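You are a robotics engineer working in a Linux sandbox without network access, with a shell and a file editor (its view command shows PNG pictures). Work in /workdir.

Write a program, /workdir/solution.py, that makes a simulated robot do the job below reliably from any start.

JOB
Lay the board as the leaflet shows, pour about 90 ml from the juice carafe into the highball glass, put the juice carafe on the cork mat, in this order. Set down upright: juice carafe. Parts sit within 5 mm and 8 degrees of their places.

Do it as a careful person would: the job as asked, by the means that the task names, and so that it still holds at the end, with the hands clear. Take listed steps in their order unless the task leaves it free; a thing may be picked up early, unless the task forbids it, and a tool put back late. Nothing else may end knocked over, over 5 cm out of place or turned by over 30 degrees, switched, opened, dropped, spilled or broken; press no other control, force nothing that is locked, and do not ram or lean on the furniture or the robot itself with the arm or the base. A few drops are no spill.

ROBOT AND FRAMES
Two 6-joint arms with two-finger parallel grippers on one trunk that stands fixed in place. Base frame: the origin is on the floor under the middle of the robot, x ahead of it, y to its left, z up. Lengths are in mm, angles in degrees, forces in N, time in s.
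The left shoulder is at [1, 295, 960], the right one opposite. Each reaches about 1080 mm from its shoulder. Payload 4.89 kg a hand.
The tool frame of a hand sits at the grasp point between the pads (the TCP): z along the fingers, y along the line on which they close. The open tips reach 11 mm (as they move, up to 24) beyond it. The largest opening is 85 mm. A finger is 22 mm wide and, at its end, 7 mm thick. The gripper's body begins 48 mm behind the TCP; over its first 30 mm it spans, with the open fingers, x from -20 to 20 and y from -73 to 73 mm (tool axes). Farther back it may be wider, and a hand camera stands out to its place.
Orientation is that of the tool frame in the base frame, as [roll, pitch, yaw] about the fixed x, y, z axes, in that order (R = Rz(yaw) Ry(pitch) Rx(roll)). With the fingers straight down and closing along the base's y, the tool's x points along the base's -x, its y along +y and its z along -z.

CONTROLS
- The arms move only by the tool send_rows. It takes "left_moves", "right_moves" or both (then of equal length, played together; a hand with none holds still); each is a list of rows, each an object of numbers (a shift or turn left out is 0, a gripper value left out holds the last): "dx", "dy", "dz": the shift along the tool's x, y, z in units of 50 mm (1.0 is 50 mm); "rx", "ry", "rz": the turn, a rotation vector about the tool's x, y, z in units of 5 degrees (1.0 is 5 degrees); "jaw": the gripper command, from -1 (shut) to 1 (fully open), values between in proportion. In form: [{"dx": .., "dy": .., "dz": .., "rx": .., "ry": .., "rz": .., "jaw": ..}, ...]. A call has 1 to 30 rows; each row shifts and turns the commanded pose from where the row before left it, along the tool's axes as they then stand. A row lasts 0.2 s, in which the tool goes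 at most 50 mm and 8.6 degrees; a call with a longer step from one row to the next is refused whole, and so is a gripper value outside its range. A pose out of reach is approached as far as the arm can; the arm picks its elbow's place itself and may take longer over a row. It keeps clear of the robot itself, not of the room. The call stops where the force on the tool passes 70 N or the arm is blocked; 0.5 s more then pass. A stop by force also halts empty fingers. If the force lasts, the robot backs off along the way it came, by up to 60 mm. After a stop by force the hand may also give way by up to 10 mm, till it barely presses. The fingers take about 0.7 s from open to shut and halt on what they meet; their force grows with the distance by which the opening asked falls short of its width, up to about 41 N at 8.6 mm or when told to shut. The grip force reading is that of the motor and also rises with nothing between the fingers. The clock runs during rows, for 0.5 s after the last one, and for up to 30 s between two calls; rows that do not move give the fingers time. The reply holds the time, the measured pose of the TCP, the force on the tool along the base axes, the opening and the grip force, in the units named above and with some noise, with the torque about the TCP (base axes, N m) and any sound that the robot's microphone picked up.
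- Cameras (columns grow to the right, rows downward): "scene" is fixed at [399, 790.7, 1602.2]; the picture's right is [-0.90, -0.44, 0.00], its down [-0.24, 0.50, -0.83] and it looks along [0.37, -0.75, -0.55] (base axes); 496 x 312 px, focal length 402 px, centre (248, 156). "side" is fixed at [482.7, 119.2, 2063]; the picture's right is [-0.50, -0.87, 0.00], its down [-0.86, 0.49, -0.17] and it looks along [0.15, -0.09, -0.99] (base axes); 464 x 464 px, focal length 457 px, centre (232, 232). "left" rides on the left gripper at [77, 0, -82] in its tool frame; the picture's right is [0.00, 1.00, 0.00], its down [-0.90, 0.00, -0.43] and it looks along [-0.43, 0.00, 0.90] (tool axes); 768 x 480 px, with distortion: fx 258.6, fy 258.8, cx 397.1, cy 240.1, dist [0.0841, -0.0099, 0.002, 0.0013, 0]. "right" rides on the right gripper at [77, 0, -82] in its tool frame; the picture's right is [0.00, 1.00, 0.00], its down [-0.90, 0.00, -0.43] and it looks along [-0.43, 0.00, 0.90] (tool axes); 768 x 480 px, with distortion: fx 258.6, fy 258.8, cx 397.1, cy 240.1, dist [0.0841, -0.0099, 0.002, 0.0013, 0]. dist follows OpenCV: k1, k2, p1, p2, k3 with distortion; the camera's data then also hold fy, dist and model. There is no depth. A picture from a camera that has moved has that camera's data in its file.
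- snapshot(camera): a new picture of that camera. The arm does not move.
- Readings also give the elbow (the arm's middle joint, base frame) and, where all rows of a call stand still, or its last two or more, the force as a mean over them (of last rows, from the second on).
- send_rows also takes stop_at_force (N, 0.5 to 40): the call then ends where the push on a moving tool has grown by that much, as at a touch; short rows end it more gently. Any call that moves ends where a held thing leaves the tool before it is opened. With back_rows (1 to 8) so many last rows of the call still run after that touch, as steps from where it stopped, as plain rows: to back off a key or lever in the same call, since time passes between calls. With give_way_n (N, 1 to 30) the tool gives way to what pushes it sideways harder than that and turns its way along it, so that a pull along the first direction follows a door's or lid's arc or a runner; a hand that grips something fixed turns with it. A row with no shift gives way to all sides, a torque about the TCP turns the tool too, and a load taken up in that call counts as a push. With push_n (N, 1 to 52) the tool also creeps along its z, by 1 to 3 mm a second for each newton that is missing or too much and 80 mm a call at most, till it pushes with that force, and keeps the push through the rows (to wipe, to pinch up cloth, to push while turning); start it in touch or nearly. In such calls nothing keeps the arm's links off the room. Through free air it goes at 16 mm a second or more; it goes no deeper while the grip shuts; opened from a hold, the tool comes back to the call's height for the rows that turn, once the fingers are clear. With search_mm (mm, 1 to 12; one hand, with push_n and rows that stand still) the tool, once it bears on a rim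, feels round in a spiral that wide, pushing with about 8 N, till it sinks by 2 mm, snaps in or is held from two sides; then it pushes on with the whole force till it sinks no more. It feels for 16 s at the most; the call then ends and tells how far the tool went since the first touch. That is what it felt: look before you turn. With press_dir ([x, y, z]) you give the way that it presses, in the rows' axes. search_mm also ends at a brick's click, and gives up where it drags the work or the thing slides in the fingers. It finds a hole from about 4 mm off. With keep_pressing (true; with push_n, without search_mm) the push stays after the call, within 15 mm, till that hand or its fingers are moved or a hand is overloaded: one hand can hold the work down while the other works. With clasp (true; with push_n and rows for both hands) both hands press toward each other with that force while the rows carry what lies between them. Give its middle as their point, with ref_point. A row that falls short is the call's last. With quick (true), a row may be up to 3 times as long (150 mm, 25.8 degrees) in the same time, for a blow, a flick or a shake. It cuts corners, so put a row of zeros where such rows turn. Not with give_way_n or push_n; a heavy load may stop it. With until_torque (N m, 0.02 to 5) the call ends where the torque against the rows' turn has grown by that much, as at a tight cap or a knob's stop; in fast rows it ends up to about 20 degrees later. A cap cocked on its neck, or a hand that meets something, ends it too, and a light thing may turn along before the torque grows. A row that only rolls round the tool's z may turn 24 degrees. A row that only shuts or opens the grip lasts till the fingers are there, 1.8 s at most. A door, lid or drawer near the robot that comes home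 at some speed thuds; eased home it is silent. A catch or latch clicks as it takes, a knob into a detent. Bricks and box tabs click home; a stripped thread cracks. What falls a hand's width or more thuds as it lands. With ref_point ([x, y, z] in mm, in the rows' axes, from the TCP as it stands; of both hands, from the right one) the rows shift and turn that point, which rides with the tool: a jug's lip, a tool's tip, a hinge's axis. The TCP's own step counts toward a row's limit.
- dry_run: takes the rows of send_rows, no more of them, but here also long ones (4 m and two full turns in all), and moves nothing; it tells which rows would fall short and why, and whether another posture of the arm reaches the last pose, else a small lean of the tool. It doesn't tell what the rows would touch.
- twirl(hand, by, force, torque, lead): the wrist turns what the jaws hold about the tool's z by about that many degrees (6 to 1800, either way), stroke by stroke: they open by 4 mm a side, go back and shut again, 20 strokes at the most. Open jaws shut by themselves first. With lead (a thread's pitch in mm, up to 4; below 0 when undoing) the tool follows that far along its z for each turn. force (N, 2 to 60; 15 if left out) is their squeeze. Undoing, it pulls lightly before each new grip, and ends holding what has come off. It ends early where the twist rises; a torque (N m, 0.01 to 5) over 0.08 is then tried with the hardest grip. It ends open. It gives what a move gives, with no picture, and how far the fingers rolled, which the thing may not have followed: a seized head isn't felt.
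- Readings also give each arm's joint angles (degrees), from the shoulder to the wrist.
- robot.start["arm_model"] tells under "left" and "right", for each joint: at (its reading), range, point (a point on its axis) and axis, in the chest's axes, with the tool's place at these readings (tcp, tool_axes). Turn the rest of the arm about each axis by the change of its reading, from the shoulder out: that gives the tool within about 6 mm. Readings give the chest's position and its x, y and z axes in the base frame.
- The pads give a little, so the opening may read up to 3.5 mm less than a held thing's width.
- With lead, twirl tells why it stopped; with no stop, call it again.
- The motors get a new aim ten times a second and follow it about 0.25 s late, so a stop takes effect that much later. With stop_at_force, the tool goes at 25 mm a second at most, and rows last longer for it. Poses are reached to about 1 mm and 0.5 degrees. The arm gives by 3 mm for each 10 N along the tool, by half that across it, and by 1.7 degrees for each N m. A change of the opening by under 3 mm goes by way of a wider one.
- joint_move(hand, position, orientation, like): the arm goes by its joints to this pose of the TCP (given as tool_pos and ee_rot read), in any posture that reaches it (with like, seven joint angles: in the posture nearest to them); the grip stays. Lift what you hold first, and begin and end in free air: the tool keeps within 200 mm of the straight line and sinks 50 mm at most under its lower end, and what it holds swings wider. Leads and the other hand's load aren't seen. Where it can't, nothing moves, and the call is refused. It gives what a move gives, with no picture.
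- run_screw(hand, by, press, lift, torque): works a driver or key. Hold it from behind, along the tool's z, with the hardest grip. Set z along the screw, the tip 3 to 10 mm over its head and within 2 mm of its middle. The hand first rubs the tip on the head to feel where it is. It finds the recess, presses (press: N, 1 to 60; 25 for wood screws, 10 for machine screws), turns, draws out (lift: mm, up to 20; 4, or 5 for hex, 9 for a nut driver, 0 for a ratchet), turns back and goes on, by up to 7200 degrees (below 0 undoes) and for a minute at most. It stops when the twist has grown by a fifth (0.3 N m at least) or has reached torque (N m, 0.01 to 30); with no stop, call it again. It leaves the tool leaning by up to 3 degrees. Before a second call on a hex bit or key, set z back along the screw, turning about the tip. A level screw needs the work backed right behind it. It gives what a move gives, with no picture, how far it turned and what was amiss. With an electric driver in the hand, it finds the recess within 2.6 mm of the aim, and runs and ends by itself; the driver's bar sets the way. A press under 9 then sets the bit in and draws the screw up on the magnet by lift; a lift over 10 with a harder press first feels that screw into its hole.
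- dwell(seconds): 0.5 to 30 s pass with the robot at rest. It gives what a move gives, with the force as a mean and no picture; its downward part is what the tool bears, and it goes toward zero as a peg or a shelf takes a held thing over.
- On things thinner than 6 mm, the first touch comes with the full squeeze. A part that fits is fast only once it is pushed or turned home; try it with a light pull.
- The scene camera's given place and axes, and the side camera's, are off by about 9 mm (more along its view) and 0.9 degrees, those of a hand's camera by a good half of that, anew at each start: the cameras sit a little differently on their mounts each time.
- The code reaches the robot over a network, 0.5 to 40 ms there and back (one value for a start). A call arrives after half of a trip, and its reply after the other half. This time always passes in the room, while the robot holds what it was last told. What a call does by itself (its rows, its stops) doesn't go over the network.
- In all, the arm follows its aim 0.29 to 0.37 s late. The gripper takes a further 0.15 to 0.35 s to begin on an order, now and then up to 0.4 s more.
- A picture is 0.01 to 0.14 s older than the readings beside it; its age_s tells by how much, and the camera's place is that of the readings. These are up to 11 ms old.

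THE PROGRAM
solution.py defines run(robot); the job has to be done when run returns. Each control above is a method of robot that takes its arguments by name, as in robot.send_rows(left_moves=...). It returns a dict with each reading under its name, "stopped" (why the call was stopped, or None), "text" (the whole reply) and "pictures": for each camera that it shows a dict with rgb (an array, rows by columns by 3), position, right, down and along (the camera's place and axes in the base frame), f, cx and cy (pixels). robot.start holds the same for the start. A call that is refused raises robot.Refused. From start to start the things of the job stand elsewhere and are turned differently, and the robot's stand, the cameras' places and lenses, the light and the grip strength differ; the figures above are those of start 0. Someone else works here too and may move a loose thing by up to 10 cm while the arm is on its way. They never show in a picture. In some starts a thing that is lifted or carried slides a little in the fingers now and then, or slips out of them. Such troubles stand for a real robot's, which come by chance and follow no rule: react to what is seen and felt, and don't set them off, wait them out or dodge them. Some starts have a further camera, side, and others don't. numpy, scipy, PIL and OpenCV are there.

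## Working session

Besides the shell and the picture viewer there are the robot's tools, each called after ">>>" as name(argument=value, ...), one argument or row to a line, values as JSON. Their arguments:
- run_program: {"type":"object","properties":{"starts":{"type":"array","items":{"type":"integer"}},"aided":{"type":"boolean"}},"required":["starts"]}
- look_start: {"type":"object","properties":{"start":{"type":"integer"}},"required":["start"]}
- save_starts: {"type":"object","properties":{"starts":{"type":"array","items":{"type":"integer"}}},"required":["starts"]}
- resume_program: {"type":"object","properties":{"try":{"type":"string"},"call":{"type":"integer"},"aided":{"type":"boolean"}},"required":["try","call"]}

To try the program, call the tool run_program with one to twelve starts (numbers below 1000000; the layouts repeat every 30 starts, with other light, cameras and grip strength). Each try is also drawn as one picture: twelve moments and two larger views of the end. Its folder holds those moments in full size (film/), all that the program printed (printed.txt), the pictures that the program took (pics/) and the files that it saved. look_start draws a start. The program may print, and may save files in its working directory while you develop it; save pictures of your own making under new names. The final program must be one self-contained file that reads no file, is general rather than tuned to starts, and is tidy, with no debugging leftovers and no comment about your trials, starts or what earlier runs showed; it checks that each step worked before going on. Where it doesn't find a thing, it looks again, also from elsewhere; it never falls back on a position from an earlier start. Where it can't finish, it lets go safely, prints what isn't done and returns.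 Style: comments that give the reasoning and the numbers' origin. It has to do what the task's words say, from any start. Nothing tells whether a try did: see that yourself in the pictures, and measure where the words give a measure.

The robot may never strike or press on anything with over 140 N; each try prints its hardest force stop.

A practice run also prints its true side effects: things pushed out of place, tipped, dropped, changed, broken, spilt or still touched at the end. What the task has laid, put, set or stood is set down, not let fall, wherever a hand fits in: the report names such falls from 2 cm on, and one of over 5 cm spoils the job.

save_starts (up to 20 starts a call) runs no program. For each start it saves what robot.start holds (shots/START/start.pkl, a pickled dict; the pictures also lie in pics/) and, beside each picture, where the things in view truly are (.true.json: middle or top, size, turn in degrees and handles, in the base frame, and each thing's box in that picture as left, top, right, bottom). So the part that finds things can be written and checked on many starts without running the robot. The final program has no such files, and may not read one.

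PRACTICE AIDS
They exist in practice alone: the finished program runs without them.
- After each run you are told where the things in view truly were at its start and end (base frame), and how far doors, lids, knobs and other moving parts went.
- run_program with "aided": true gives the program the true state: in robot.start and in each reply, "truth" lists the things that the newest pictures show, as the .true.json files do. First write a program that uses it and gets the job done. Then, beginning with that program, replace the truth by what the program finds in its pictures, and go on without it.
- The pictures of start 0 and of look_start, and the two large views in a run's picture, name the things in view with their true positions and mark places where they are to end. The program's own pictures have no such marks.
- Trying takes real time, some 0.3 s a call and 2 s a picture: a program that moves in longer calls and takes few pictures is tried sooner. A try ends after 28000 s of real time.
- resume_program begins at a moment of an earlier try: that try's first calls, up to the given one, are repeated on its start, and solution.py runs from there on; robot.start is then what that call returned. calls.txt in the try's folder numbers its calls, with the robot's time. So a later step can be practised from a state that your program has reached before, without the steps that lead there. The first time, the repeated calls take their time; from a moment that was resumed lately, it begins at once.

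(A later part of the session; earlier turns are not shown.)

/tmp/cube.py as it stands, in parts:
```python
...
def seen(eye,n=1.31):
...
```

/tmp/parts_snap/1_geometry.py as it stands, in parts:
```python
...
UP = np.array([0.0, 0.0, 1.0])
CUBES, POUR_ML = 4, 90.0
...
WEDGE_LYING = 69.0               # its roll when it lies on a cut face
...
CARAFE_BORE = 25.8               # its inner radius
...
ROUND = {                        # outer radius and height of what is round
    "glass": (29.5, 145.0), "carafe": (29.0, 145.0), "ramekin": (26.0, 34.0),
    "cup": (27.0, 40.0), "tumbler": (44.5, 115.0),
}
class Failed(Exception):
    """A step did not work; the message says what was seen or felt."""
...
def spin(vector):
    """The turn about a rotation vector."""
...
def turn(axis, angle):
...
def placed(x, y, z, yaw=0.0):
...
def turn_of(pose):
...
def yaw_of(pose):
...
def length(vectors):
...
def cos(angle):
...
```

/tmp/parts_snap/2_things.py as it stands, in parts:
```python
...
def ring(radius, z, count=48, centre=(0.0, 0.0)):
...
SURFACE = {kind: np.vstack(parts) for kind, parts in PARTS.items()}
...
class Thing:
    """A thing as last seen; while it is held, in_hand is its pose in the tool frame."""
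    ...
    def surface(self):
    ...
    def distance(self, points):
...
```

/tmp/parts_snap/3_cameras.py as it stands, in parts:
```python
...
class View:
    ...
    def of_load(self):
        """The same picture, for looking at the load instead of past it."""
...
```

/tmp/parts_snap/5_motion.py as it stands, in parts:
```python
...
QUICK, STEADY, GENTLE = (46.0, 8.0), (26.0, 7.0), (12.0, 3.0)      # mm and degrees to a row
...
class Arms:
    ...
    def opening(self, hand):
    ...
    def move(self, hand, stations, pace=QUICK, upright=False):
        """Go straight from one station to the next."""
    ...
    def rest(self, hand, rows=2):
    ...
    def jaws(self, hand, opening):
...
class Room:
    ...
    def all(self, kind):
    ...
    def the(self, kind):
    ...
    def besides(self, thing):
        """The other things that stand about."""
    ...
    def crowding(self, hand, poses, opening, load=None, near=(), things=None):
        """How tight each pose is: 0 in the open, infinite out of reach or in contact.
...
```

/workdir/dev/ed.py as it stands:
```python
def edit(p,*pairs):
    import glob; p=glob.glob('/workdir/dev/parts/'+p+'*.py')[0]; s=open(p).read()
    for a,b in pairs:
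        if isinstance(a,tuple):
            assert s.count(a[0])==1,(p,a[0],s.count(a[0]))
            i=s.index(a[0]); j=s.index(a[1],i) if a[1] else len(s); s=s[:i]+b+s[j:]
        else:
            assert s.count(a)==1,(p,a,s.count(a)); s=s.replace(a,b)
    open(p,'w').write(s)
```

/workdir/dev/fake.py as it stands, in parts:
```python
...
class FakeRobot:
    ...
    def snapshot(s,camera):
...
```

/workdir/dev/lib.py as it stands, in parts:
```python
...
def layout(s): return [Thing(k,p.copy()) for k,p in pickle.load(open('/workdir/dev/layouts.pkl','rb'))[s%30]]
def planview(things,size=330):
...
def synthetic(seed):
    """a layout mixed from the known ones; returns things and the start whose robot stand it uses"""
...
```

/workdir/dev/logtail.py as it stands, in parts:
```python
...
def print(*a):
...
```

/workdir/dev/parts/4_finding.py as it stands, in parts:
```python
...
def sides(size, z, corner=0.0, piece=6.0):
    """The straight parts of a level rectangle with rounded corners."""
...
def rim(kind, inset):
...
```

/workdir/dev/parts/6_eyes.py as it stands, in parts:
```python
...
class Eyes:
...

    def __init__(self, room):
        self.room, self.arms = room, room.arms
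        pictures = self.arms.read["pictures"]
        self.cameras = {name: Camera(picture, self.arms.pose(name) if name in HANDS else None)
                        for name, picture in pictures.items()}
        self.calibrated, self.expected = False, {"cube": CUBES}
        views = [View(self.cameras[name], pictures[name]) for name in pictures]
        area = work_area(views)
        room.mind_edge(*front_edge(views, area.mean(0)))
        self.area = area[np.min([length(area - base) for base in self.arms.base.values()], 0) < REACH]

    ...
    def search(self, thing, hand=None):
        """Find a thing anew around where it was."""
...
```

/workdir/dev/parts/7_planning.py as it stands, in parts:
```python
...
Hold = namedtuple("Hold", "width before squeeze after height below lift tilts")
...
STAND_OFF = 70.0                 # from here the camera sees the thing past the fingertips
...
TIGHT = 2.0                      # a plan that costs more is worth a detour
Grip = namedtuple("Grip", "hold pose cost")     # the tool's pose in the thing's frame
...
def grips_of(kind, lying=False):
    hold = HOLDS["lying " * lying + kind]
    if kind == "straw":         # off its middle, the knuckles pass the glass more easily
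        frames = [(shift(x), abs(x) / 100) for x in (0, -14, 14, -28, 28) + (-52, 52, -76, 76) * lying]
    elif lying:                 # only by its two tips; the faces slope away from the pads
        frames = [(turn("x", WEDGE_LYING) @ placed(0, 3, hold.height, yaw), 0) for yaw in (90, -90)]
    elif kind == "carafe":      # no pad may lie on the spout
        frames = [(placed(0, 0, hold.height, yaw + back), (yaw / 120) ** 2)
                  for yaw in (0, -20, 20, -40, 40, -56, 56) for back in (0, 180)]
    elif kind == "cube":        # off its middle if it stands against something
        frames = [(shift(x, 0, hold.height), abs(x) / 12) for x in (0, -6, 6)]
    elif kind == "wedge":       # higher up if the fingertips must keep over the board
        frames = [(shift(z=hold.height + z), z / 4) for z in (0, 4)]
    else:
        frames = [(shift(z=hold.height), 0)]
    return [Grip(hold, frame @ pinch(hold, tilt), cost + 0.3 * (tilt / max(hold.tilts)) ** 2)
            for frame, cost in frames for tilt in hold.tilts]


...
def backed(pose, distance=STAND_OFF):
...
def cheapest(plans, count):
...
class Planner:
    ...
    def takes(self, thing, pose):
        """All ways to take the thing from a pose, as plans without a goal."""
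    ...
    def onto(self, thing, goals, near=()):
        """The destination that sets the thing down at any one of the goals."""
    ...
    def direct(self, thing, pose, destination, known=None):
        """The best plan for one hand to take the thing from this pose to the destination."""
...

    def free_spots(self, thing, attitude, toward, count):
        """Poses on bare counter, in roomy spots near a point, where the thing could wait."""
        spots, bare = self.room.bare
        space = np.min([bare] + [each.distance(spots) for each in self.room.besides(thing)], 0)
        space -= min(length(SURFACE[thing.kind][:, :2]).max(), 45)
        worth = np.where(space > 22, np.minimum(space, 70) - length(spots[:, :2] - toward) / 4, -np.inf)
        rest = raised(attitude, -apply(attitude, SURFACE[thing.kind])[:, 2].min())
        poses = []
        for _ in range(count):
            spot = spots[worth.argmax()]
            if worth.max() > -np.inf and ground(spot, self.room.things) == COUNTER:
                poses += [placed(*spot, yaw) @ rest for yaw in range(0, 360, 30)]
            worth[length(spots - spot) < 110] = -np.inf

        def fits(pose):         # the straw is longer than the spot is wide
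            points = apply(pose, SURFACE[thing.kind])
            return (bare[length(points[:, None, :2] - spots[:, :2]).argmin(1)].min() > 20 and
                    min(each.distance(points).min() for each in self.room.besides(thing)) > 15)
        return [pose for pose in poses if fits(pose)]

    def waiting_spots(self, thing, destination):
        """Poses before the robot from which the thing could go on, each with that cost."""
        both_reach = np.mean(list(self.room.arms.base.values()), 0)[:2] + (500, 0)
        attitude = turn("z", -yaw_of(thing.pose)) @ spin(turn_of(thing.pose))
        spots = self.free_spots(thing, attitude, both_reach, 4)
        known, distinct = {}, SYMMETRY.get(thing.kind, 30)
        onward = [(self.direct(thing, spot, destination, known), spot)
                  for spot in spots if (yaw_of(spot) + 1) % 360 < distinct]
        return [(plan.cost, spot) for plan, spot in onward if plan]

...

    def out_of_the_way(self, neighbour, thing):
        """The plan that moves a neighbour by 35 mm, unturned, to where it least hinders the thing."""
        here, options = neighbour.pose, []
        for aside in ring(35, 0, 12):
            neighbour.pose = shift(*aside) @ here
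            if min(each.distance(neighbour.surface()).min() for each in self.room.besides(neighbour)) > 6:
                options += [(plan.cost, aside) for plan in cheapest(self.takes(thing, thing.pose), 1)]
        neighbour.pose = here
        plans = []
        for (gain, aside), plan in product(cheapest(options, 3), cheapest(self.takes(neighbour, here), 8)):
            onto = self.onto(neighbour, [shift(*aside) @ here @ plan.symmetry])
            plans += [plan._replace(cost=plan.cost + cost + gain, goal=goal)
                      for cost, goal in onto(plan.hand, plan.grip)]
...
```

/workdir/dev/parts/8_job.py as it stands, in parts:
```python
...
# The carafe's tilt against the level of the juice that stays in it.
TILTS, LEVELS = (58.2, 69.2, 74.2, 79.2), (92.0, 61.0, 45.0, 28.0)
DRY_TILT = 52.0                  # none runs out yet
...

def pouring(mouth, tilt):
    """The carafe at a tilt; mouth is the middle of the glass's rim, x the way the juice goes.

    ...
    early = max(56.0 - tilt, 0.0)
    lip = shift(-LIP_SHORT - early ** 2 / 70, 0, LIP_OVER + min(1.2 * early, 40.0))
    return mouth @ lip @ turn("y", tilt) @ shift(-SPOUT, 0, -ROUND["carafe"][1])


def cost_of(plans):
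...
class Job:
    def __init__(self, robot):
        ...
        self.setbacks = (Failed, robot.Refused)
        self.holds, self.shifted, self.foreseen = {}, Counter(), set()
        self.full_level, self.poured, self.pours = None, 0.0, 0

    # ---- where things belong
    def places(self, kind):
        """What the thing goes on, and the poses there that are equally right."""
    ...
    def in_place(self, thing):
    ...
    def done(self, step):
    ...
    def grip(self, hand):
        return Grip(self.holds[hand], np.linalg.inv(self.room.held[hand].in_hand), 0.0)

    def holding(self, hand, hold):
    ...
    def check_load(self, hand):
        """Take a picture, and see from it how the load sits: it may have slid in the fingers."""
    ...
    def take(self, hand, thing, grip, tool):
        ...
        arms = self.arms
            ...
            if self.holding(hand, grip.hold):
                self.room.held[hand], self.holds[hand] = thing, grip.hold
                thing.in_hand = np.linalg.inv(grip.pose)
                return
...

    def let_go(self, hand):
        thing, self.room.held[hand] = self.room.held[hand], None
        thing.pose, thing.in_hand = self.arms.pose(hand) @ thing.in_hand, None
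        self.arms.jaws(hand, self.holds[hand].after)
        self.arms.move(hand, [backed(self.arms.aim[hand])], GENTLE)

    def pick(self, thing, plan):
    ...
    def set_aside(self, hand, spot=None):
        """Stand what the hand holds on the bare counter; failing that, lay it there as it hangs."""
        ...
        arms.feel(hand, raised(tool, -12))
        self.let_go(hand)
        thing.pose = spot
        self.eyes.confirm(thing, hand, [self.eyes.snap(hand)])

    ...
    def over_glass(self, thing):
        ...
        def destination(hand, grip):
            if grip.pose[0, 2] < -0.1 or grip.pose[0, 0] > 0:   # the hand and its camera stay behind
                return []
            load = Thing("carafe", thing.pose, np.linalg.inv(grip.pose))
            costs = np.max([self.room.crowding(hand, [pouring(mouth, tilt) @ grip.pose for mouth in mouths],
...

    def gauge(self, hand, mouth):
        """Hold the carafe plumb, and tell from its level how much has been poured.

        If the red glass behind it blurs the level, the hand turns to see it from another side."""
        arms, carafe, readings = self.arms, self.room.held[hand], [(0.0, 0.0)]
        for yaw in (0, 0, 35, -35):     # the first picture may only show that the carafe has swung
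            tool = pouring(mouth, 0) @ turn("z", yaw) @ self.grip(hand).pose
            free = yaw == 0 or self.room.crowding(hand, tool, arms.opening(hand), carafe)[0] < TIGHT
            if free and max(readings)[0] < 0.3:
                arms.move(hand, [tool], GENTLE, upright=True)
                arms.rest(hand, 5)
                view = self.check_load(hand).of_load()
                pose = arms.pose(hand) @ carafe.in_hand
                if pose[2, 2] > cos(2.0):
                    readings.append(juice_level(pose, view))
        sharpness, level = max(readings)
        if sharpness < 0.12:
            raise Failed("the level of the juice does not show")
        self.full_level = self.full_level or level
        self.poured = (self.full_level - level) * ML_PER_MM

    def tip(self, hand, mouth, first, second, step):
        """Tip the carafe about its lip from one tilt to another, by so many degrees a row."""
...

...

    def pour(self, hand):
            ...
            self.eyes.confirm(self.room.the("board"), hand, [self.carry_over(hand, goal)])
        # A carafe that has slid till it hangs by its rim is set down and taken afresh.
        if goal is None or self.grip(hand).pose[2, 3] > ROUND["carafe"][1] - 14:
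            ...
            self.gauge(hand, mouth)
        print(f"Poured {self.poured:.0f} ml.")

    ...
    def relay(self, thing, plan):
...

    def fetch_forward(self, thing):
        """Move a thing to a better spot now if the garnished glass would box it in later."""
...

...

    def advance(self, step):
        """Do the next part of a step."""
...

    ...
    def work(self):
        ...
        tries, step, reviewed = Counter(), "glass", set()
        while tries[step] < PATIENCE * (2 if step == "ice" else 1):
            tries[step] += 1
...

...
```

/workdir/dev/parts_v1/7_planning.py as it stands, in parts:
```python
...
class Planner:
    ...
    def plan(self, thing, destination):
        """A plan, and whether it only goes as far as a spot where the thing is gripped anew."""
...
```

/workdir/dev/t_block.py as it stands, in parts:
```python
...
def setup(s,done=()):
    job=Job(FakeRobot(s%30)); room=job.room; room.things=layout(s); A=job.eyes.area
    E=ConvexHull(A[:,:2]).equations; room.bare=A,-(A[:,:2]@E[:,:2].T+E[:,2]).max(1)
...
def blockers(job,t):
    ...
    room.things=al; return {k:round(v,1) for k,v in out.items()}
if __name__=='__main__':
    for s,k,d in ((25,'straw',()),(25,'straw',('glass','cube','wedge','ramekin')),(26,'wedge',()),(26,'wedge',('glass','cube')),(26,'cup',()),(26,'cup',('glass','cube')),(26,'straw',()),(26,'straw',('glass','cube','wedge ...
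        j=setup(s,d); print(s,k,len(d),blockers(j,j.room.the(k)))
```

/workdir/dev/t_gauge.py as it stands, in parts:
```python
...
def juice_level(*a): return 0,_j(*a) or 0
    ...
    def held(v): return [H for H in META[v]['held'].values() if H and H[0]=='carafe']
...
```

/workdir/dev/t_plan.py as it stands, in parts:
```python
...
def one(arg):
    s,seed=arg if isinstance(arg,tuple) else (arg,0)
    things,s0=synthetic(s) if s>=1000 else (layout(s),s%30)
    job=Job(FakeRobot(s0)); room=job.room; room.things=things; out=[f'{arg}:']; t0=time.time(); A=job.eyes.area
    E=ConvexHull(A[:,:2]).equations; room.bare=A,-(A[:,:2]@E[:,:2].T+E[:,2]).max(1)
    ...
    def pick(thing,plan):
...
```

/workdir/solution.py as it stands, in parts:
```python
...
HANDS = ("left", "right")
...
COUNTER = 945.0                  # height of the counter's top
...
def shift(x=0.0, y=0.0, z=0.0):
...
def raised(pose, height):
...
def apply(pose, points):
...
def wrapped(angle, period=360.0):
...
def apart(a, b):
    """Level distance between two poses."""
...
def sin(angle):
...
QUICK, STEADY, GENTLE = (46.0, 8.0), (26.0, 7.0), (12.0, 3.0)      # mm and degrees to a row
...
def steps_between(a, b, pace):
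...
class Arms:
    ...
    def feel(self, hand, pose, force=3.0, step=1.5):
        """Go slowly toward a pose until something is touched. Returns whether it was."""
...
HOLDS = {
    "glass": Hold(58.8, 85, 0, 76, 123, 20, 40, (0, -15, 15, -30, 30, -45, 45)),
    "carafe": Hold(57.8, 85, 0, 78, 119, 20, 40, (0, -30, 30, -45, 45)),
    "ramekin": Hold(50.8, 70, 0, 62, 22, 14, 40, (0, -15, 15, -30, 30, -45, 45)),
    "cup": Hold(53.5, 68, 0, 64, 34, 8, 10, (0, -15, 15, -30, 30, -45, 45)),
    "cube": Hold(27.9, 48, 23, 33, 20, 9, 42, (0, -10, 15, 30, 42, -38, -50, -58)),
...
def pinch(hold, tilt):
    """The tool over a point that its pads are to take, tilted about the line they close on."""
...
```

```bash
cd /workdir && python3 - <<'E'
import sys,re; sys.path.insert(0,'dev')
from ed import edit
edit('8',(('TILTS, LEVELS =','def pouring'),'''TILTS, LEVELS = (79.4, 74.4, 69.4, 58.4), (28.0, 45.0, 61.0, 92.0)
ML_PER_MM = np.pi * CARAFE_BORE ** 2 / 1000


def tilt_for(level):
    return np.interp(level, LEVELS, TILTS)


'''),
('early ** 2 / 70','early ** 2 / 55'),
('''        self.holds, self.shifted, self.foreseen = {}, Counter(), set()
        self.full_level, self.poured, self.pours = None, 0.0, 0
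''','''        self.taken, self.shifted, self.foreseen = {}, Counter(), set()
        self.full_level, self.poured, self.extra_tilt = None, 0.0, 0.0
'''),
('''        return Grip(self.holds[hand], np.linalg.inv(self.room.held[hand].in_hand), 0.0)
''','''        """The hand's grip as it is now, after whatever slides were seen."""
        return self.taken[hand]._replace(pose=np.linalg.inv(self.room.held[hand].in_hand))

    def has_swung(self, hand):
        return length(turn_of(self.room.held[hand].in_hand @ self.taken[hand].pose)) > 1.0
'''),
('''self.room.held[hand], self.holds[hand] = thing, grip.hold
''','''self.room.held[hand], self.taken[hand], self.extra_tilt = thing, grip, 0.0
'''),
('''            if grip.pose[0, 2] < -0.1 or grip.pose[0, 0] > 0:   # the hand and its camera stay behind
                return []
''','''            # The hand leans back from the spout; its camera then sees the juice from under the rim.
            if grip.pose[0, 2] < 0.2 or grip.pose[0, 0] > 0:
                return []
'''),
(('    def gauge(self','    def tip(self'),'''    def gauge(self, hand, mouth):
        """Hold the carafe plumb, and tell from its level how much has been poured.

        Glare or the red glass behind it can spoil a reading, so it is read from three sides."""
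        arms, carafe, levels = self.arms, self.room.held[hand], []
        for yaw in (0, 18, -18, 0, 36, -36, 0):
            tool = pouring(mouth, 0) @ turn("z", yaw) @ self.grip(hand).pose
            free = yaw == 0 or self.room.crowding(hand, tool, arms.opening(hand), carafe)[0] < 0.6
            if free and len(levels) < 3:
                arms.move(hand, [tool], GENTLE, upright=True)
                arms.rest(hand, 4)
                view = self.check_load(hand).of_load()
                pose = arms.pose(hand) @ carafe.in_hand
                if pose[2, 2] > cos(2.0):       # else the picture only showed that it has swung
                    levels += filter(None, [juice_level(pose, view)])
        if not levels:
            raise Failed("the level of the juice does not show")
        self.full_level = self.full_level or np.median(levels)
        self.poured = (self.full_level - np.median(levels)) * ML_PER_MM

'''),
(('        # A carafe that has slid till','        print(f"Poured'),'''        # A carafe that has swung, or slid till it hangs by its rim, is set down and taken afresh.
        by_rim = self.grip(hand).pose[2, 3] > ROUND["carafe"][1] - 14
        if goal is None or by_rim or self.has_swung(hand):
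            return self.set_aside(hand)
        mouth = placed(*glass.pose[:3, 3] + ROUND["glass"][1] * UP, yaw_of(goal))
        self.gauge(hand, mouth)
        if not self.done("juice"):
            dry = self.tilt_for(self.poured) - 6.5      # up to here none runs out
            self.tip(hand, mouth, 0, dry, 3.0)
            self.check_load(hand)
            # A swing is seen only to 3 degrees, and what is poured too much cannot be taken back.
            last = self.tilt_for(POUR_ML) + (-3.0 if self.has_swung(hand) else self.extra_tilt)
            self.tip(hand, mouth, dry, last, 0.45)
            self.arms.rest(hand, 15)
            self.tip(hand, mouth, last, 0, 3.0)
            self.gauge(hand, mouth)
            self.extra_tilt += min(self.tilt_for(POUR_ML) - self.tilt_for(self.poured), 2.0)
'''),
('''def tilt_for(level):
    return np.interp(level, LEVELS, TILTS)


''',''),
('''    def tip(self, hand''','''    def tilt_for(self, poured):
        return np.interp(self.full_level - poured / ML_PER_MM, LEVELS, TILTS)

    def tip(self, hand'''),
('PATIENCE * (2 if step == "ice" else 1)','PATIENCE * (2 if step in ("ice", "juice") else 1)'))
p='dev/parts/8_job.py'; s=open(p).read(); s=re.sub(r'self\.holds\[(\w+)\]',r'self.taken[\1].hold',s); open(p,'w').write(s)
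E
grep -n "holds" dev/parts/8_job.py | grep self.holds; python3 dev/pics.py 212 150 205
```

```text
(no output)
```

View /workdir/v/show.png

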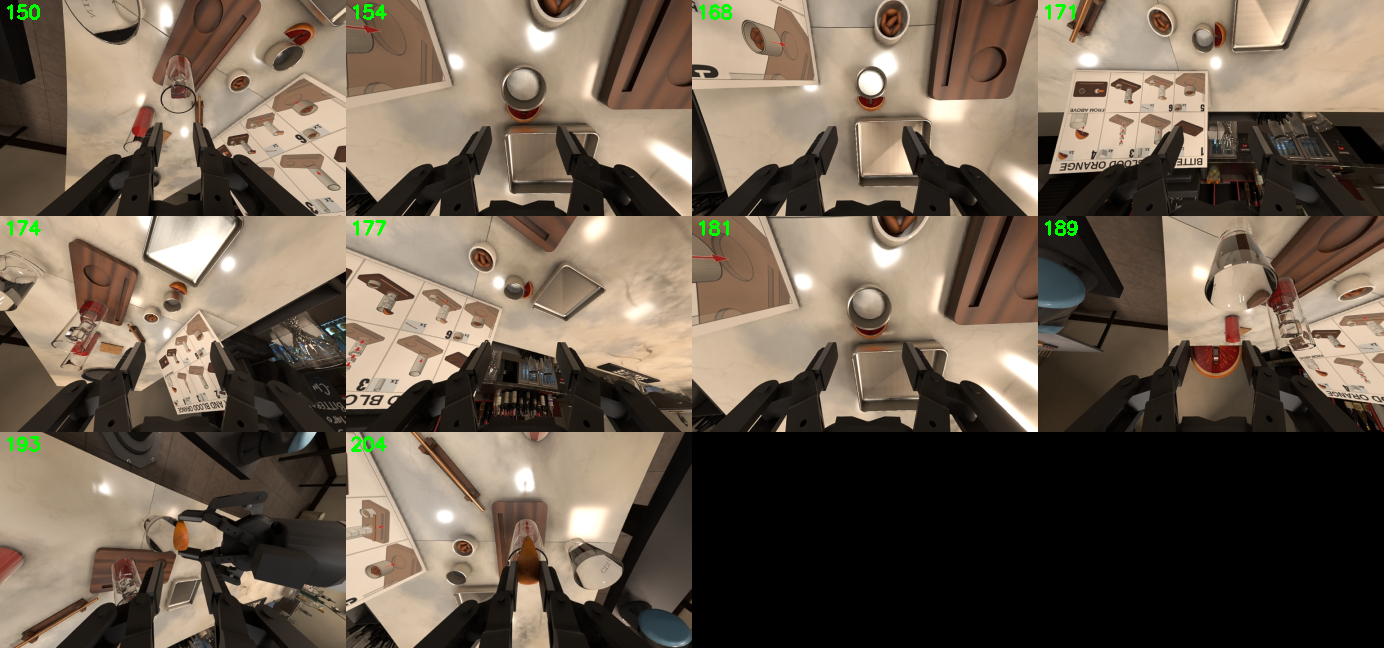

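```bash
cd /workdir && python3 - <<'E'
import sys; sys.path.insert(0,'dev')
from ed import edit
edit('8',('''    def let_go(self, hand):
        thing, self.room.held[hand] = self.room.held[hand], None
        thing.pose, thing.in_hand = self.arms.pose(hand) @ thing.in_hand, None
        self.arms.jaws(hand, self.taken[hand].hold.after)
        self.arms.move(hand, [backed(self.arms.aim[hand])], GENTLE)
''','''    def let_go(self, hand, back=STAND_OFF):
        thing, self.room.held[hand] = self.room.held[hand], None
        thing.pose, thing.in_hand = self.arms.pose(hand) @ thing.in_hand, None
        self.arms.jaws(hand, self.taken[hand].hold.after)
        self.arms.move(hand, [backed(self.arms.aim[hand], back)], GENTLE)
'''),('''                self.let_go(hand)
                self.eyes.search(load, hand)''','''                self.let_go(hand, back=0)
                self.eyes.search(load, hand)'''))
s=open('dev/t_block.py').read()
s=s.replace("job=Job(FakeRobot(s%30)); room=job.room; room.things=layout(s);","things,s0=synthetic(s) if s>=1000 else (layout(s),s%30)\n    job=Job(FakeRobot(s0)); room=job.room; room.things=things;")
s=s[:s.index("if __name__")]+'''if __name__=='__main__':
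    ims=[]; order=('glass','cube','wedge','ramekin','straw','carafe')
    for a in sys.argv[1:]:
        s,k=a.split(':'); s=int(s)
        for d in ((),order[:order.index(k)]):
            j=setup(s,d); t=max(j.room.all(k),key=lambda t:cost_of(j.planner.takes(t,t.pose))); b=blockers(j,t); print(s,k,len(d),{a:float(v) for a,v in b.items() if a=='none' or v!=b['none']})
        im=planview(j.room.things,1150); c=t.pose[:2,3]; im=cv2.getRectSubPix(im,(380,380),(600-c[1],1150-c[0]+70)); cv2.putText(im,a+' %d,%d'%tuple(c),(4,370),0,.5,(0,0,0)); ims.append(im)
    while len(ims)%4: ims.append(0*ims[0])
    cv2.imwrite('/workdir/v/plan.png',np.vstack([np.hstack(ims[i:i+4]) for i in range(0,len(ims),4)]))
'''
open('dev/t_block.py','w').write(s)
E
python3 dev/t_block.py 1001:wedge 1058:wedge 1116:wedge 1124:wedge 1139:wedge 1039:straw 1057:straw
```

```text
1001 wedge 0 {'none': inf}
1001 wedge 2 {'none': inf}
1058 wedge 0 {'none': inf, 'pan': 0.0}
1058 wedge 2 {'none': inf, 'pan': 0.0}
1116 wedge 0 {'none': inf, 'cup': 0.0}
1116 wedge 2 {'none': inf, 'cup': 0.0}
1124 wedge 0 {'none': inf, 'board': 0.0}
1124 wedge 2 {'none': inf, 'board': 0.0}
1139 wedge 0 {'none': inf, 'pan': 0.0}
1139 wedge 2 {'none': inf, 'pan': 0.0}
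1039 straw 0 {'none': 0.8, 'rest': 0.0}
1039 straw 4 {'none': 0.8, 'rest': 0.0}
1057 straw 0 {'none': 1.0, 'rest': 0.0}
1057 straw 4 {'none': 1.0, 'rest': 0.0}
```

View /workdir/v/plan.png

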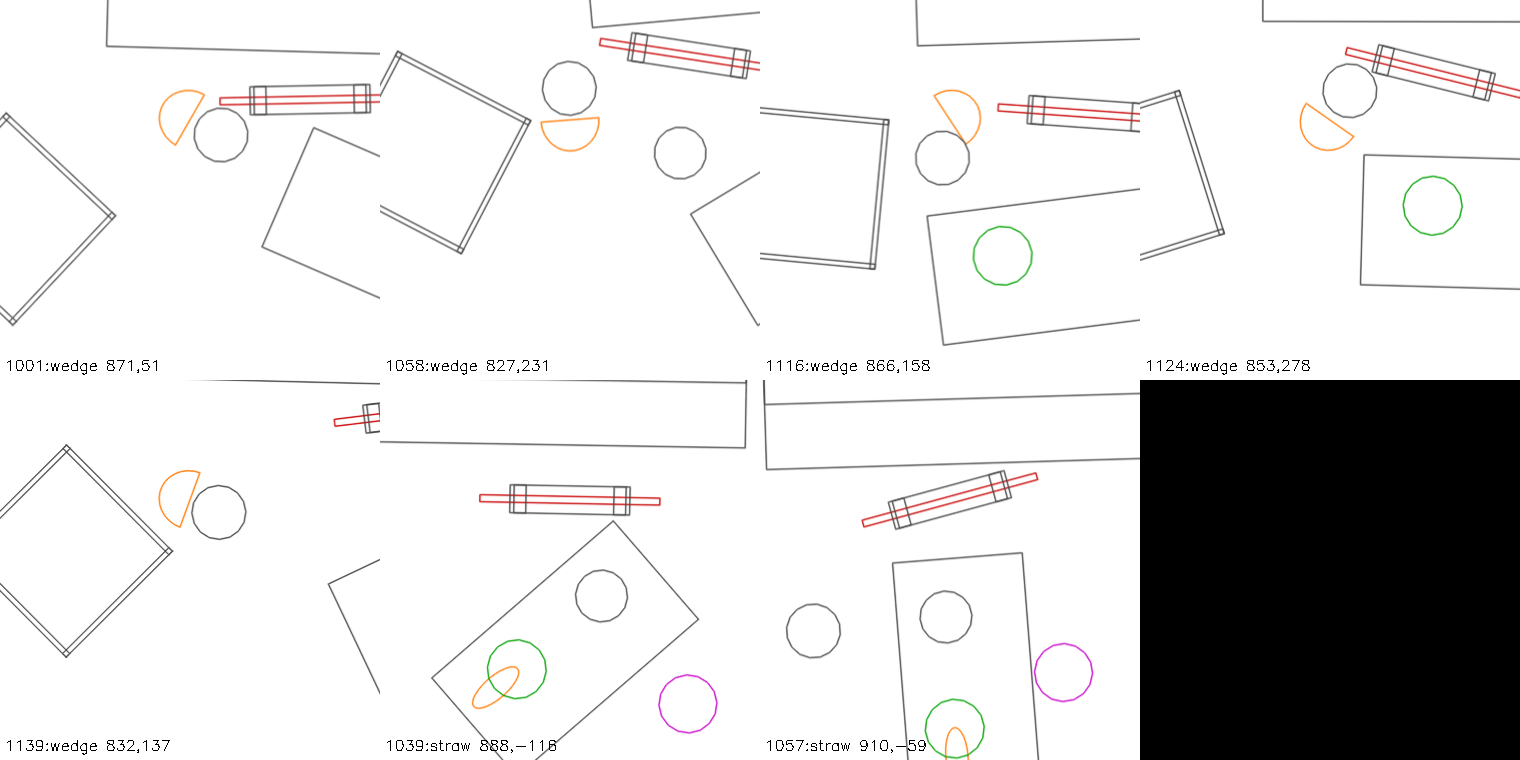

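```bash
cd /workdir && python3 dev/trace.py 143 160 178 wedge | grep -E "SNAP|jaws|park"; cat dev/parts/*.py > solution.py; cat >> solution.py <<'E'

def run(robot):
    class A(Arms):
        def __init__(s, robot):
            s.robot, s.read = robot, robot.start; s.aim = {h: s.pose(h) for h in HANDS}
    arms = A(robot); h = min(HANDS, key=lambda h: arms.aim[h][2, 3]); prev = [None]
    def truth():
        return [t for t in robot.snapshot(camera=h)['truth'] if 'wedge' in t['name']][0]
    def pose(t, near):
        P = [placed(*t['centre'], t['yaw'] + f) @ turn('x', -69) @ shift(z=-15.5) for f in (0, 180)]
        P = min(P, key=lambda p: apart(p, near)); P[2, 3] = COUNTER; return P
    near = arms.aim[h] @ shift(z=70)
    hold = HOLDS['lying wedge']
    for askew, short in ((0, 4.5), (0, 7), (0, 11), (20, 5), (20, 8), (-30, 5), (-30, 8), (30, 11), (40, 7)):
        t = truth(); W = pose(t, near); near = W
        w = 29 * cos(askew) + np.hypot(29 * cos(askew), 31 * sin(askew))
        tools = [W @ turn('x', 69) @ turn('z', askew) @ placed(np.sign(askew) * (29.5 - w / 2), max(3, 14.5 * sin(abs(askew))), 2.0, y) @ pinch(hold._replace(width=w - 2), 0) for y in (90, -90)]
        tool = min(tools, key=lambda T: steps_between(T, arms.aim[h], QUICK))
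        arms.jaws(h, 68); arms.move(h, [backed(tool, 30)], STEADY); arms.feel(h, tool, 5, 3)
        arms.jaws(h, w - short); arms.rest(h, 1); o = 'ask%d sh%.1f w%.1f: %.1f g%.0f' % (askew, short, w, arms.opening(h), arms.read[h + '_gripper_force'])
        c0 = apply(np.linalg.inv(tool), t['centre'])
        try:
            arms.move(h, [raised(tool, 25)], (7, 3))
            for P in ([], [shift(0, 60, 25) @ tool, shift(0, -20, 25) @ tool, raised(tool, 25)]):
                arms.move(h, P, STEADY); arms.rest(h, 10); u = truth()
                o += ' | %s t%d y%d w%.1f' % ((apply(np.linalg.inv(arms.pose(h)), u['centre']) - c0).round(), u['tilt'], wrapped(u['yaw'] - t['yaw'], 180), arms.opening(h))
        except Failed as e: o += ' FAIL'; near = arms.pose(h); print(o); continue
        print(o); arms.feel(h, tool); arms.jaws(h, 68); arms.move(h, [backed(tool, 50)], STEADY)
E
```

```text
164 t_aside/carry_over/check_load/snap SNAP wedge[ 518.7 -60. 1000.4] y119
167 /fetch/relay/set_aside/let_go/jaws L1 t366 [517.5 -61.3 965.2] l1 y30 w66.1 g0 F[-0.1 0.7 0.4]
170 advance/fetch/relay/set_aside/snap SNAP wedge[518.5 -60.8 945.4] y120
171 advance/fetch/pick/jaws L1 t374 [ 518. -60.9 1035. ] l1 y30 w67.8 g0 F[0.2 0.5 0.4]
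174 advance/fetch/pick/snap SNAP wedge[518.5 -60.8 945.4] y120
177 advance/fetch/pick/take/jaws L1 t391 [517.1 -62.9 965.4] l0 y-149 w55.1 g4 F[ 0.4 0.2 -0.2] STOP stopped in row 1 (left hand): the held thing left the tool; the comman
```

>>> resume_program(
  try="018_start143",
  call=174,
  aided=true,
)

```text
start 143: the program ran to its end; ended at 586 s after 119 calls; force stops 0; side effects: none; picture: runs/020_start143/film.png
truly, at the start (base frame, mm): serving board middle [730.0, 4.0, 956.0], turned 66.0 degrees; highball glass middle [511.0, -278.0, 1017.0], turned -169.0 degrees; large ice cube middle [908.0, 360.0, 959.0], turned 32.0 degrees; large ice cube middle [666.0, 196.0, 959.0], turned -159.0 degrees; large ice cube middle [884.0, 231.0, 959.0], turned 140.0 degrees; large ice cube middle [594.0, 223.0, 959.0], turned 34.0 degrees; notched orange wedge middle [719.0, 219.0, 951.0], turned 78.0 degrees; almond ramekin middle [511.0, -189.0, 962.0], turned 161.0 degrees; copper straw middle [905.0, -59.0, 965.0], turned -88.0 degrees; juice carafe middle [892.0, -264.0, 1018.0], turned 90.0 degrees; cork mat top [720.0, -260.0, 950.0], turned -90.0 degrees; rocks glass middle [510.0, 110.0, 1002.0], turned -79.0 degrees
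truly, at the end (base frame, mm): serving board middle [730.0, 4.0, 956.0], turned 66.0 degrees; highball glass middle [695.0, -35.0, 1032.0], turned 152.0 degrees; large ice cube middle [696.0, -36.0, 1070.0], turned 6.0 degrees; large ice cube middle [693.0, -35.0, 1014.0], turned -175.0 degrees; large ice cube middle [696.0, -38.0, 1042.0], turned 97.0 degrees; large ice cube middle [691.0, -35.0, 986.0], turned -10.0 degrees; notched orange wedge middle [507.0, -70.0, 951.0], turned 116.0 degrees; almond ramekin middle [511.0, -189.0, 962.0], turned 161.0 degrees; copper straw middle [905.0, -59.0, 965.0], turned -88.0 degrees; juice carafe middle [892.0, -264.0, 1018.0], turned 90.0 degrees; cork mat top [720.0, -260.0, 950.0], turned -90.0 degrees; rocks glass middle [510.0, 110.0, 1002.0], turned -79.0 degrees; cork mat middle [720.0, -260.0, 948.0], turned -90.0 degrees; garnish cup middle [763.0, 212.0, 965.0], turned -64.0 degrees; straw rest middle [905.0, -59.0, 955.0], turned -88.0 degrees
ask0 sh4.5 w58.0: 55.0 g7 | [-0. -0.  0.] t69 y0 w55.0 | [0. 0. 1.] t69 y0 w55.0
ask0 sh7.0 w58.0: 54.5 g14 | [-1.  0.  0.] t69 y-1 w54.5 | [-1.  0.  0.] t69 y-1 w54.5
ask0 sh11.0 w58.0: 52.4 g23 | [-1.  1.  0.] t69 y1 w52.4 | [-1.  0.  0.] t69 y1 w52.4
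ask20 sh5.0 w56.5: 53.1 g5 | [ 0. -0. -1.] t69 y0 w53.1 | [-0.  0. -0.] t69 y0 w53.1
ask20 sh8.0 w56.5: 52.1 g12 | [ 0. -0.  0.] t69 y-1 w52.1 | [ 0.  0. -1.] t69 y-1 w52.1
ask-30 sh5.0 w54.6: 58.1 g0 | [ 0. -1. 25.] t69 y4 w50.2 | [ 0. -1. 25.] t69 y4 w50.2
ask-30 sh8.0 w54.6: 47.3 g1 | [-2. -3. 24.] t69 y6 w47.3 | [-2. -3. 23.] t69 y6 w47.3
ask30 sh11.0 w54.6: 47.5 g20 FAIL
ask40 sh7.0 w52.1: 45.2 g0 | [-1.  3. 25.] t69 y-5 w45.2 | [-2.  3. 26.] t69 y-5 w45.2
```

```bash
cd /workdir && for r in $(ls runs | cut -c1-3 | uniq); do f=$(ls runs/${r}_*/solution.py | head -1); echo $r $(grep -h '"lying wedge":' $f | head -1); done | awk 'NF>1'; grep -l -i "wedge" runs/00*/printed.txt runs/01[01]*/printed.txt; for f in $(grep -l -i "wedge" runs/00*/printed.txt runs/01[01]*/printed.txt | tail -4); do echo $f; grep -i -E "wedge|squeeze" $f | cut -c1-140 | head -8; done
```

```text
013 "lying wedge": Hold(56.0, 68, 53.5, 66, 2.0, 1.5, 55, (0, -12, 12)),
014 "lying wedge": Hold(56.0, 68, 53.5, 66, 2.0, 1.5, 55, (0, -12, 12)),
015 "lying wedge": Hold(56.0, 68, 53.5, 66, 2.0, 1.5, 55, (0, -12, 12)),
016 "lying wedge": Hold(56.0, 68, 53.5, 66, 2.0, 1.5, 55, (0, -12, 12)),
017 "lying wedge": Hold(56.0, 68, 53.5, 66, 2.0, 1.5, 55, (0, -12, 12)),
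018 "lying wedge": Hold(56.0, 68, 53.5, 66, 2.0, 1.5, 55, (0, -12, 12)),
019 "lying wedge": Hold(56.0, 68, 53.5, 66, 2.0, 1.5, 55, (0, -12, 12)),
020 "lying wedge": Hold(56.0, 68, 53.5, 66, 2.0, 1.5, 55, (0, -12, 12)),
runs/003_start0/printed.txt
runs/007_start23/printed.txt
runs/008_start18/printed.txt
runs/010_start18/printed.txt
runs/003_start0/printed.txt
{'stopped': None, 'text': 'left hand would fall short: row 1 (row 1: joint 3 at its end (1 is at the shoulder); short by 198.0 mm and 0.0 de
[{'name': 'serving board', 'centre': [723.0, -27.0, 956.0], 'size': [240.0, 130.0, 22.0], 'yaw': 149.0, 'tilt': 0, 'foot_top_z': [945.0, 967
runs/007_start23/printed.txt
  TRUE wedge [([719.0, 219.0, 951.0], 78.0, 69)]
  TRUE wedge [([719.0, 219.0, 951.0], 78.0, 69)]
  TRUE wedge [([718.0, 219.0, 981.0], 78.0, 69)]
  TRUE wedge [([562.0, -38.0, 1145.0], 180.0, 24)]
  TRUE wedge [([562.0, -38.0, 1146.0], 180.0, 22)]
  TRUE wedge [([562.0, -38.0, 1145.0], 180.0, 22)]
  TRUE wedge [([561.0, -55.0, 1182.0], 180.0, 22)]
  TRUE wedge [([561.0, -55.0, 1182.0], 180.0, 22)]
runs/008_start18/printed.txt
  TRUE wedge [([838.0, 184.0, 985.0], -101.0, 1)]
  TRUE wedge [([838.0, 185.0, 988.0], -101.0, 1)]
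  TRUE wedge [([839.0, 184.0, 992.0], -101.0, 1)]
  TRUE wedge [([839.0, 184.0, 998.0], -101.0, 1)]
  TRUE wedge [([839.0, 185.0, 1022.0], -101.0, 1)]
  TRUE wedge [([733.0, 67.0, 1119.0], -90.0, 1)]
  TRUE wedge [([733.0, 67.0, 1114.0], -90.0, 1)]
  TRUE wedge [([732.0, 67.0, 1108.0], -90.0, 1)]
runs/010_start18/printed.txt
  TRUE wedge [([733.0, 66.0, 1103.0], -90.0, 0)]ls: cannot access 'runs/004_*/solution.py': No such file or directory
```

```bash
cd /workdir && python3 - <<'E'
import sys; sys.path.insert(0,'dev')
from ed import edit
edit('7',('Hold(56.0, 68, 53.5, 66, 2.0, 1.5, 55, (0, -12, 12))','Hold(54.4, 66, 50.5, 65, 2.0, 1.5, 55, (0, -12, 12))'),
('''    elif lying:                 # only by its two tips; the faces slope away from the pads
        frames = [(turn("x", WEDGE_LYING) @ placed(0, 3, hold.height, yaw), 0) for yaw in (90, -90)]
''','''    elif lying:                 # by its two tips, or up to 20 degrees askew: farther round it slips
        frames = [(turn("x", WEDGE_LYING) @ turn("z", askew) @ placed(askew / 16, y, hold.height, yaw), cost)
                  for askew, y, cost in ((0, 3, 0), (0, 8, 0.6), (-20, 5, 0.9), (20, 5, 0.9))
                  for yaw in (90, -90)]
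'''),
(('    def out_of_the_way',None),'''    def out_of_the_way(self, neighbour, hindrance):
        """The plan that moves a neighbour, unturned, to where it adds least to a cost.

        The cup goes only 38 mm, since it is to stay within 50 mm of its place."""
        here, others, options = neighbour.pose, self.room.besides(neighbour), []
        if neighbour.kind == "cup":
            spots = [shift(*aside) @ here for aside in ring(38, 0, 16)]
        else:
            spots = self.free_spots(neighbour, spin(turn_of(here)), self.within_both, 5, yaws=(0,))
        for spot in spots:
            neighbour.pose = spot
            gap = min(each.distance(neighbour.surface()).min() for each in others)
            if gap > 6:
                options.append((hindrance() + 6 / gap, spot))
        neighbour.pose = here
        plans = []
        for (rest, spot), plan in product(cheapest(options, 4), cheapest(self.takes(neighbour, here), 30)):
            plans += [plan._replace(cost=plan.cost + cost + rest, goal=goal) for cost, goal
                      in self.onto(neighbour, [spot @ plan.symmetry])(plan.hand, plan.grip)]
        return min(plans, key=lambda plan: plan.cost, default=None)
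'''),
('''    def __init__(self, room):
        self.room = room
''','''    def __init__(self, room):
        self.room = room
        self.within_both = np.mean(list(room.arms.base.values()), 0)[:2] + (500, 0)    # arms' easy reach
'''),
('def free_spots(self, thing, attitude, toward, count):','def free_spots(self, thing, attitude, toward, count, yaws=range(0, 360, 30)):'),
('@ rest for yaw in range(0, 360, 30)]','@ rest for yaw in yaws]'),
('''        both_reach = np.mean(list(self.room.arms.base.values()), 0)[:2] + (500, 0)
''',''),('attitude, both_reach, 4)','attitude, self.within_both, 4)'))
edit('8',(('    def fetch_forward(self','    def advance(self'),'''    def make_way(self, thing, kinds, hindrance):
        """Move a neighbour of the thing or its place, if that lowers a cost enough; say if so."""
        room, now = self.room, hindrance()
        ends = np.vstack([thing.surface(), apply(self.places(thing.kind)[1][0], SURFACE[thing.kind])])
        for neighbour in room.besides(thing) if now > TIGHT else []:
            if neighbour.kind not in kinds or neighbour.distance(ends).min() > 120:
                continue
            if self.cup_moved if neighbour.kind == "cup" else self.in_place(neighbour):
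                continue
            room.things.remove(neighbour)
            hinders = hindrance() + 1.0 < now
            room.things.append(neighbour)
            aside = hinders and self.planner.out_of_the_way(neighbour, hindrance)
            if cost_of([aside]) + 0.5 < now:
                self.pick(neighbour, aside)
                self.cup_moved |= neighbour.kind == "cup"
                self.set_aside(aside.hand, aside.goal)
                return True
        return False

    def fetch_forward(self, thing):
        """Free a thing or move it to a better spot now, if the garnished glass would box it in."""
        room, planner, glass = self.room, self.planner, self.room.the("glass")
        self.make_way(thing, ["cup"], lambda: cost_of(planner.takes(thing, thing.pose)))
        now, glass.pose = glass.pose, self.places("glass")[1][0]
        garnish = [Thing("wedge", self.places("wedge")[1][0])] * (thing.kind not in ("cube", "wedge"))
        room.things += garnish
        later = cost_of(planner.takes(thing, thing.pose))
        spots = later > TIGHT and planner.waiting_spots(thing, self.destination(thing))
        room.things, glass.pose = [each for each in room.things if each not in garnish], now
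        plan = spots and planner.halfway(thing, spots)
        if cost_of([plan]) + 1.0 < later:
            self.relay(thing, plan)

    def fetch(self, kind):
        """Pick up a thing of that kind; if no grip takes it to its place, first make that possible."""
        planner = self.planner
        for thing in sorted(self.room.all(kind), key=lambda thing: length(thing.pose[:2, 3])):
            destination = self.destination(thing)
            plan = planner.direct(thing, thing.pose, destination)
            if cost_of([plan]) < TIGHT:
                return self.pick(thing, plan)

        def taking():
            return cost_of(planner.takes(thing, thing.pose))

        def whole_way():
            return cost_of([planner.direct(thing, thing.pose, destination)])

        if self.make_way(thing, HOLDS, taking) or self.make_way(thing, HOLDS, whole_way):
            return None
        spots = taking() < np.inf and planner.waiting_spots(thing, destination)
        halfway = spots and planner.halfway(thing, spots)
        if cost_of([halfway]) + 1.5 < cost_of([plan]):
            return self.relay(thing, halfway)
        if plan is None:
            self.eyes.search(thing)
            raise Failed(f"no grip takes the {kind} to its place")
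        return self.pick(thing, plan)

'''),
('self.taken, self.shifted, self.foreseen = {}, Counter(), set()','self.taken, self.foreseen, self.cup_moved = {}, set(), False'))
E
time python3 dev/t_plan.py '[1001,1058,1116,1124,1139,1039,1057,26]'
```

```text
1001: wedge*:FAIL(871,51 by cup 16) t36
1058: cup:L2.2>(886,258) t47
1124: wed*:L1.4>(520,-20) t41
1039: cup:L0.5>(816,127) tilt0 az180>(560,180) t26
1057: tilt0 az0>(560,-260) t25
26: cup:L2.5>(877,331) gla:L0.0 cub:L0.3 cub:L0.0 cub:L0.0 cub:L0.1 wed:L2.4 ram:L0.0 str:L1.1 car:L0.2 tilt29 az0 t33 
of 8 failed 1
real	2m13.365s
user	4m3.126s
sys	0m1.201s
```

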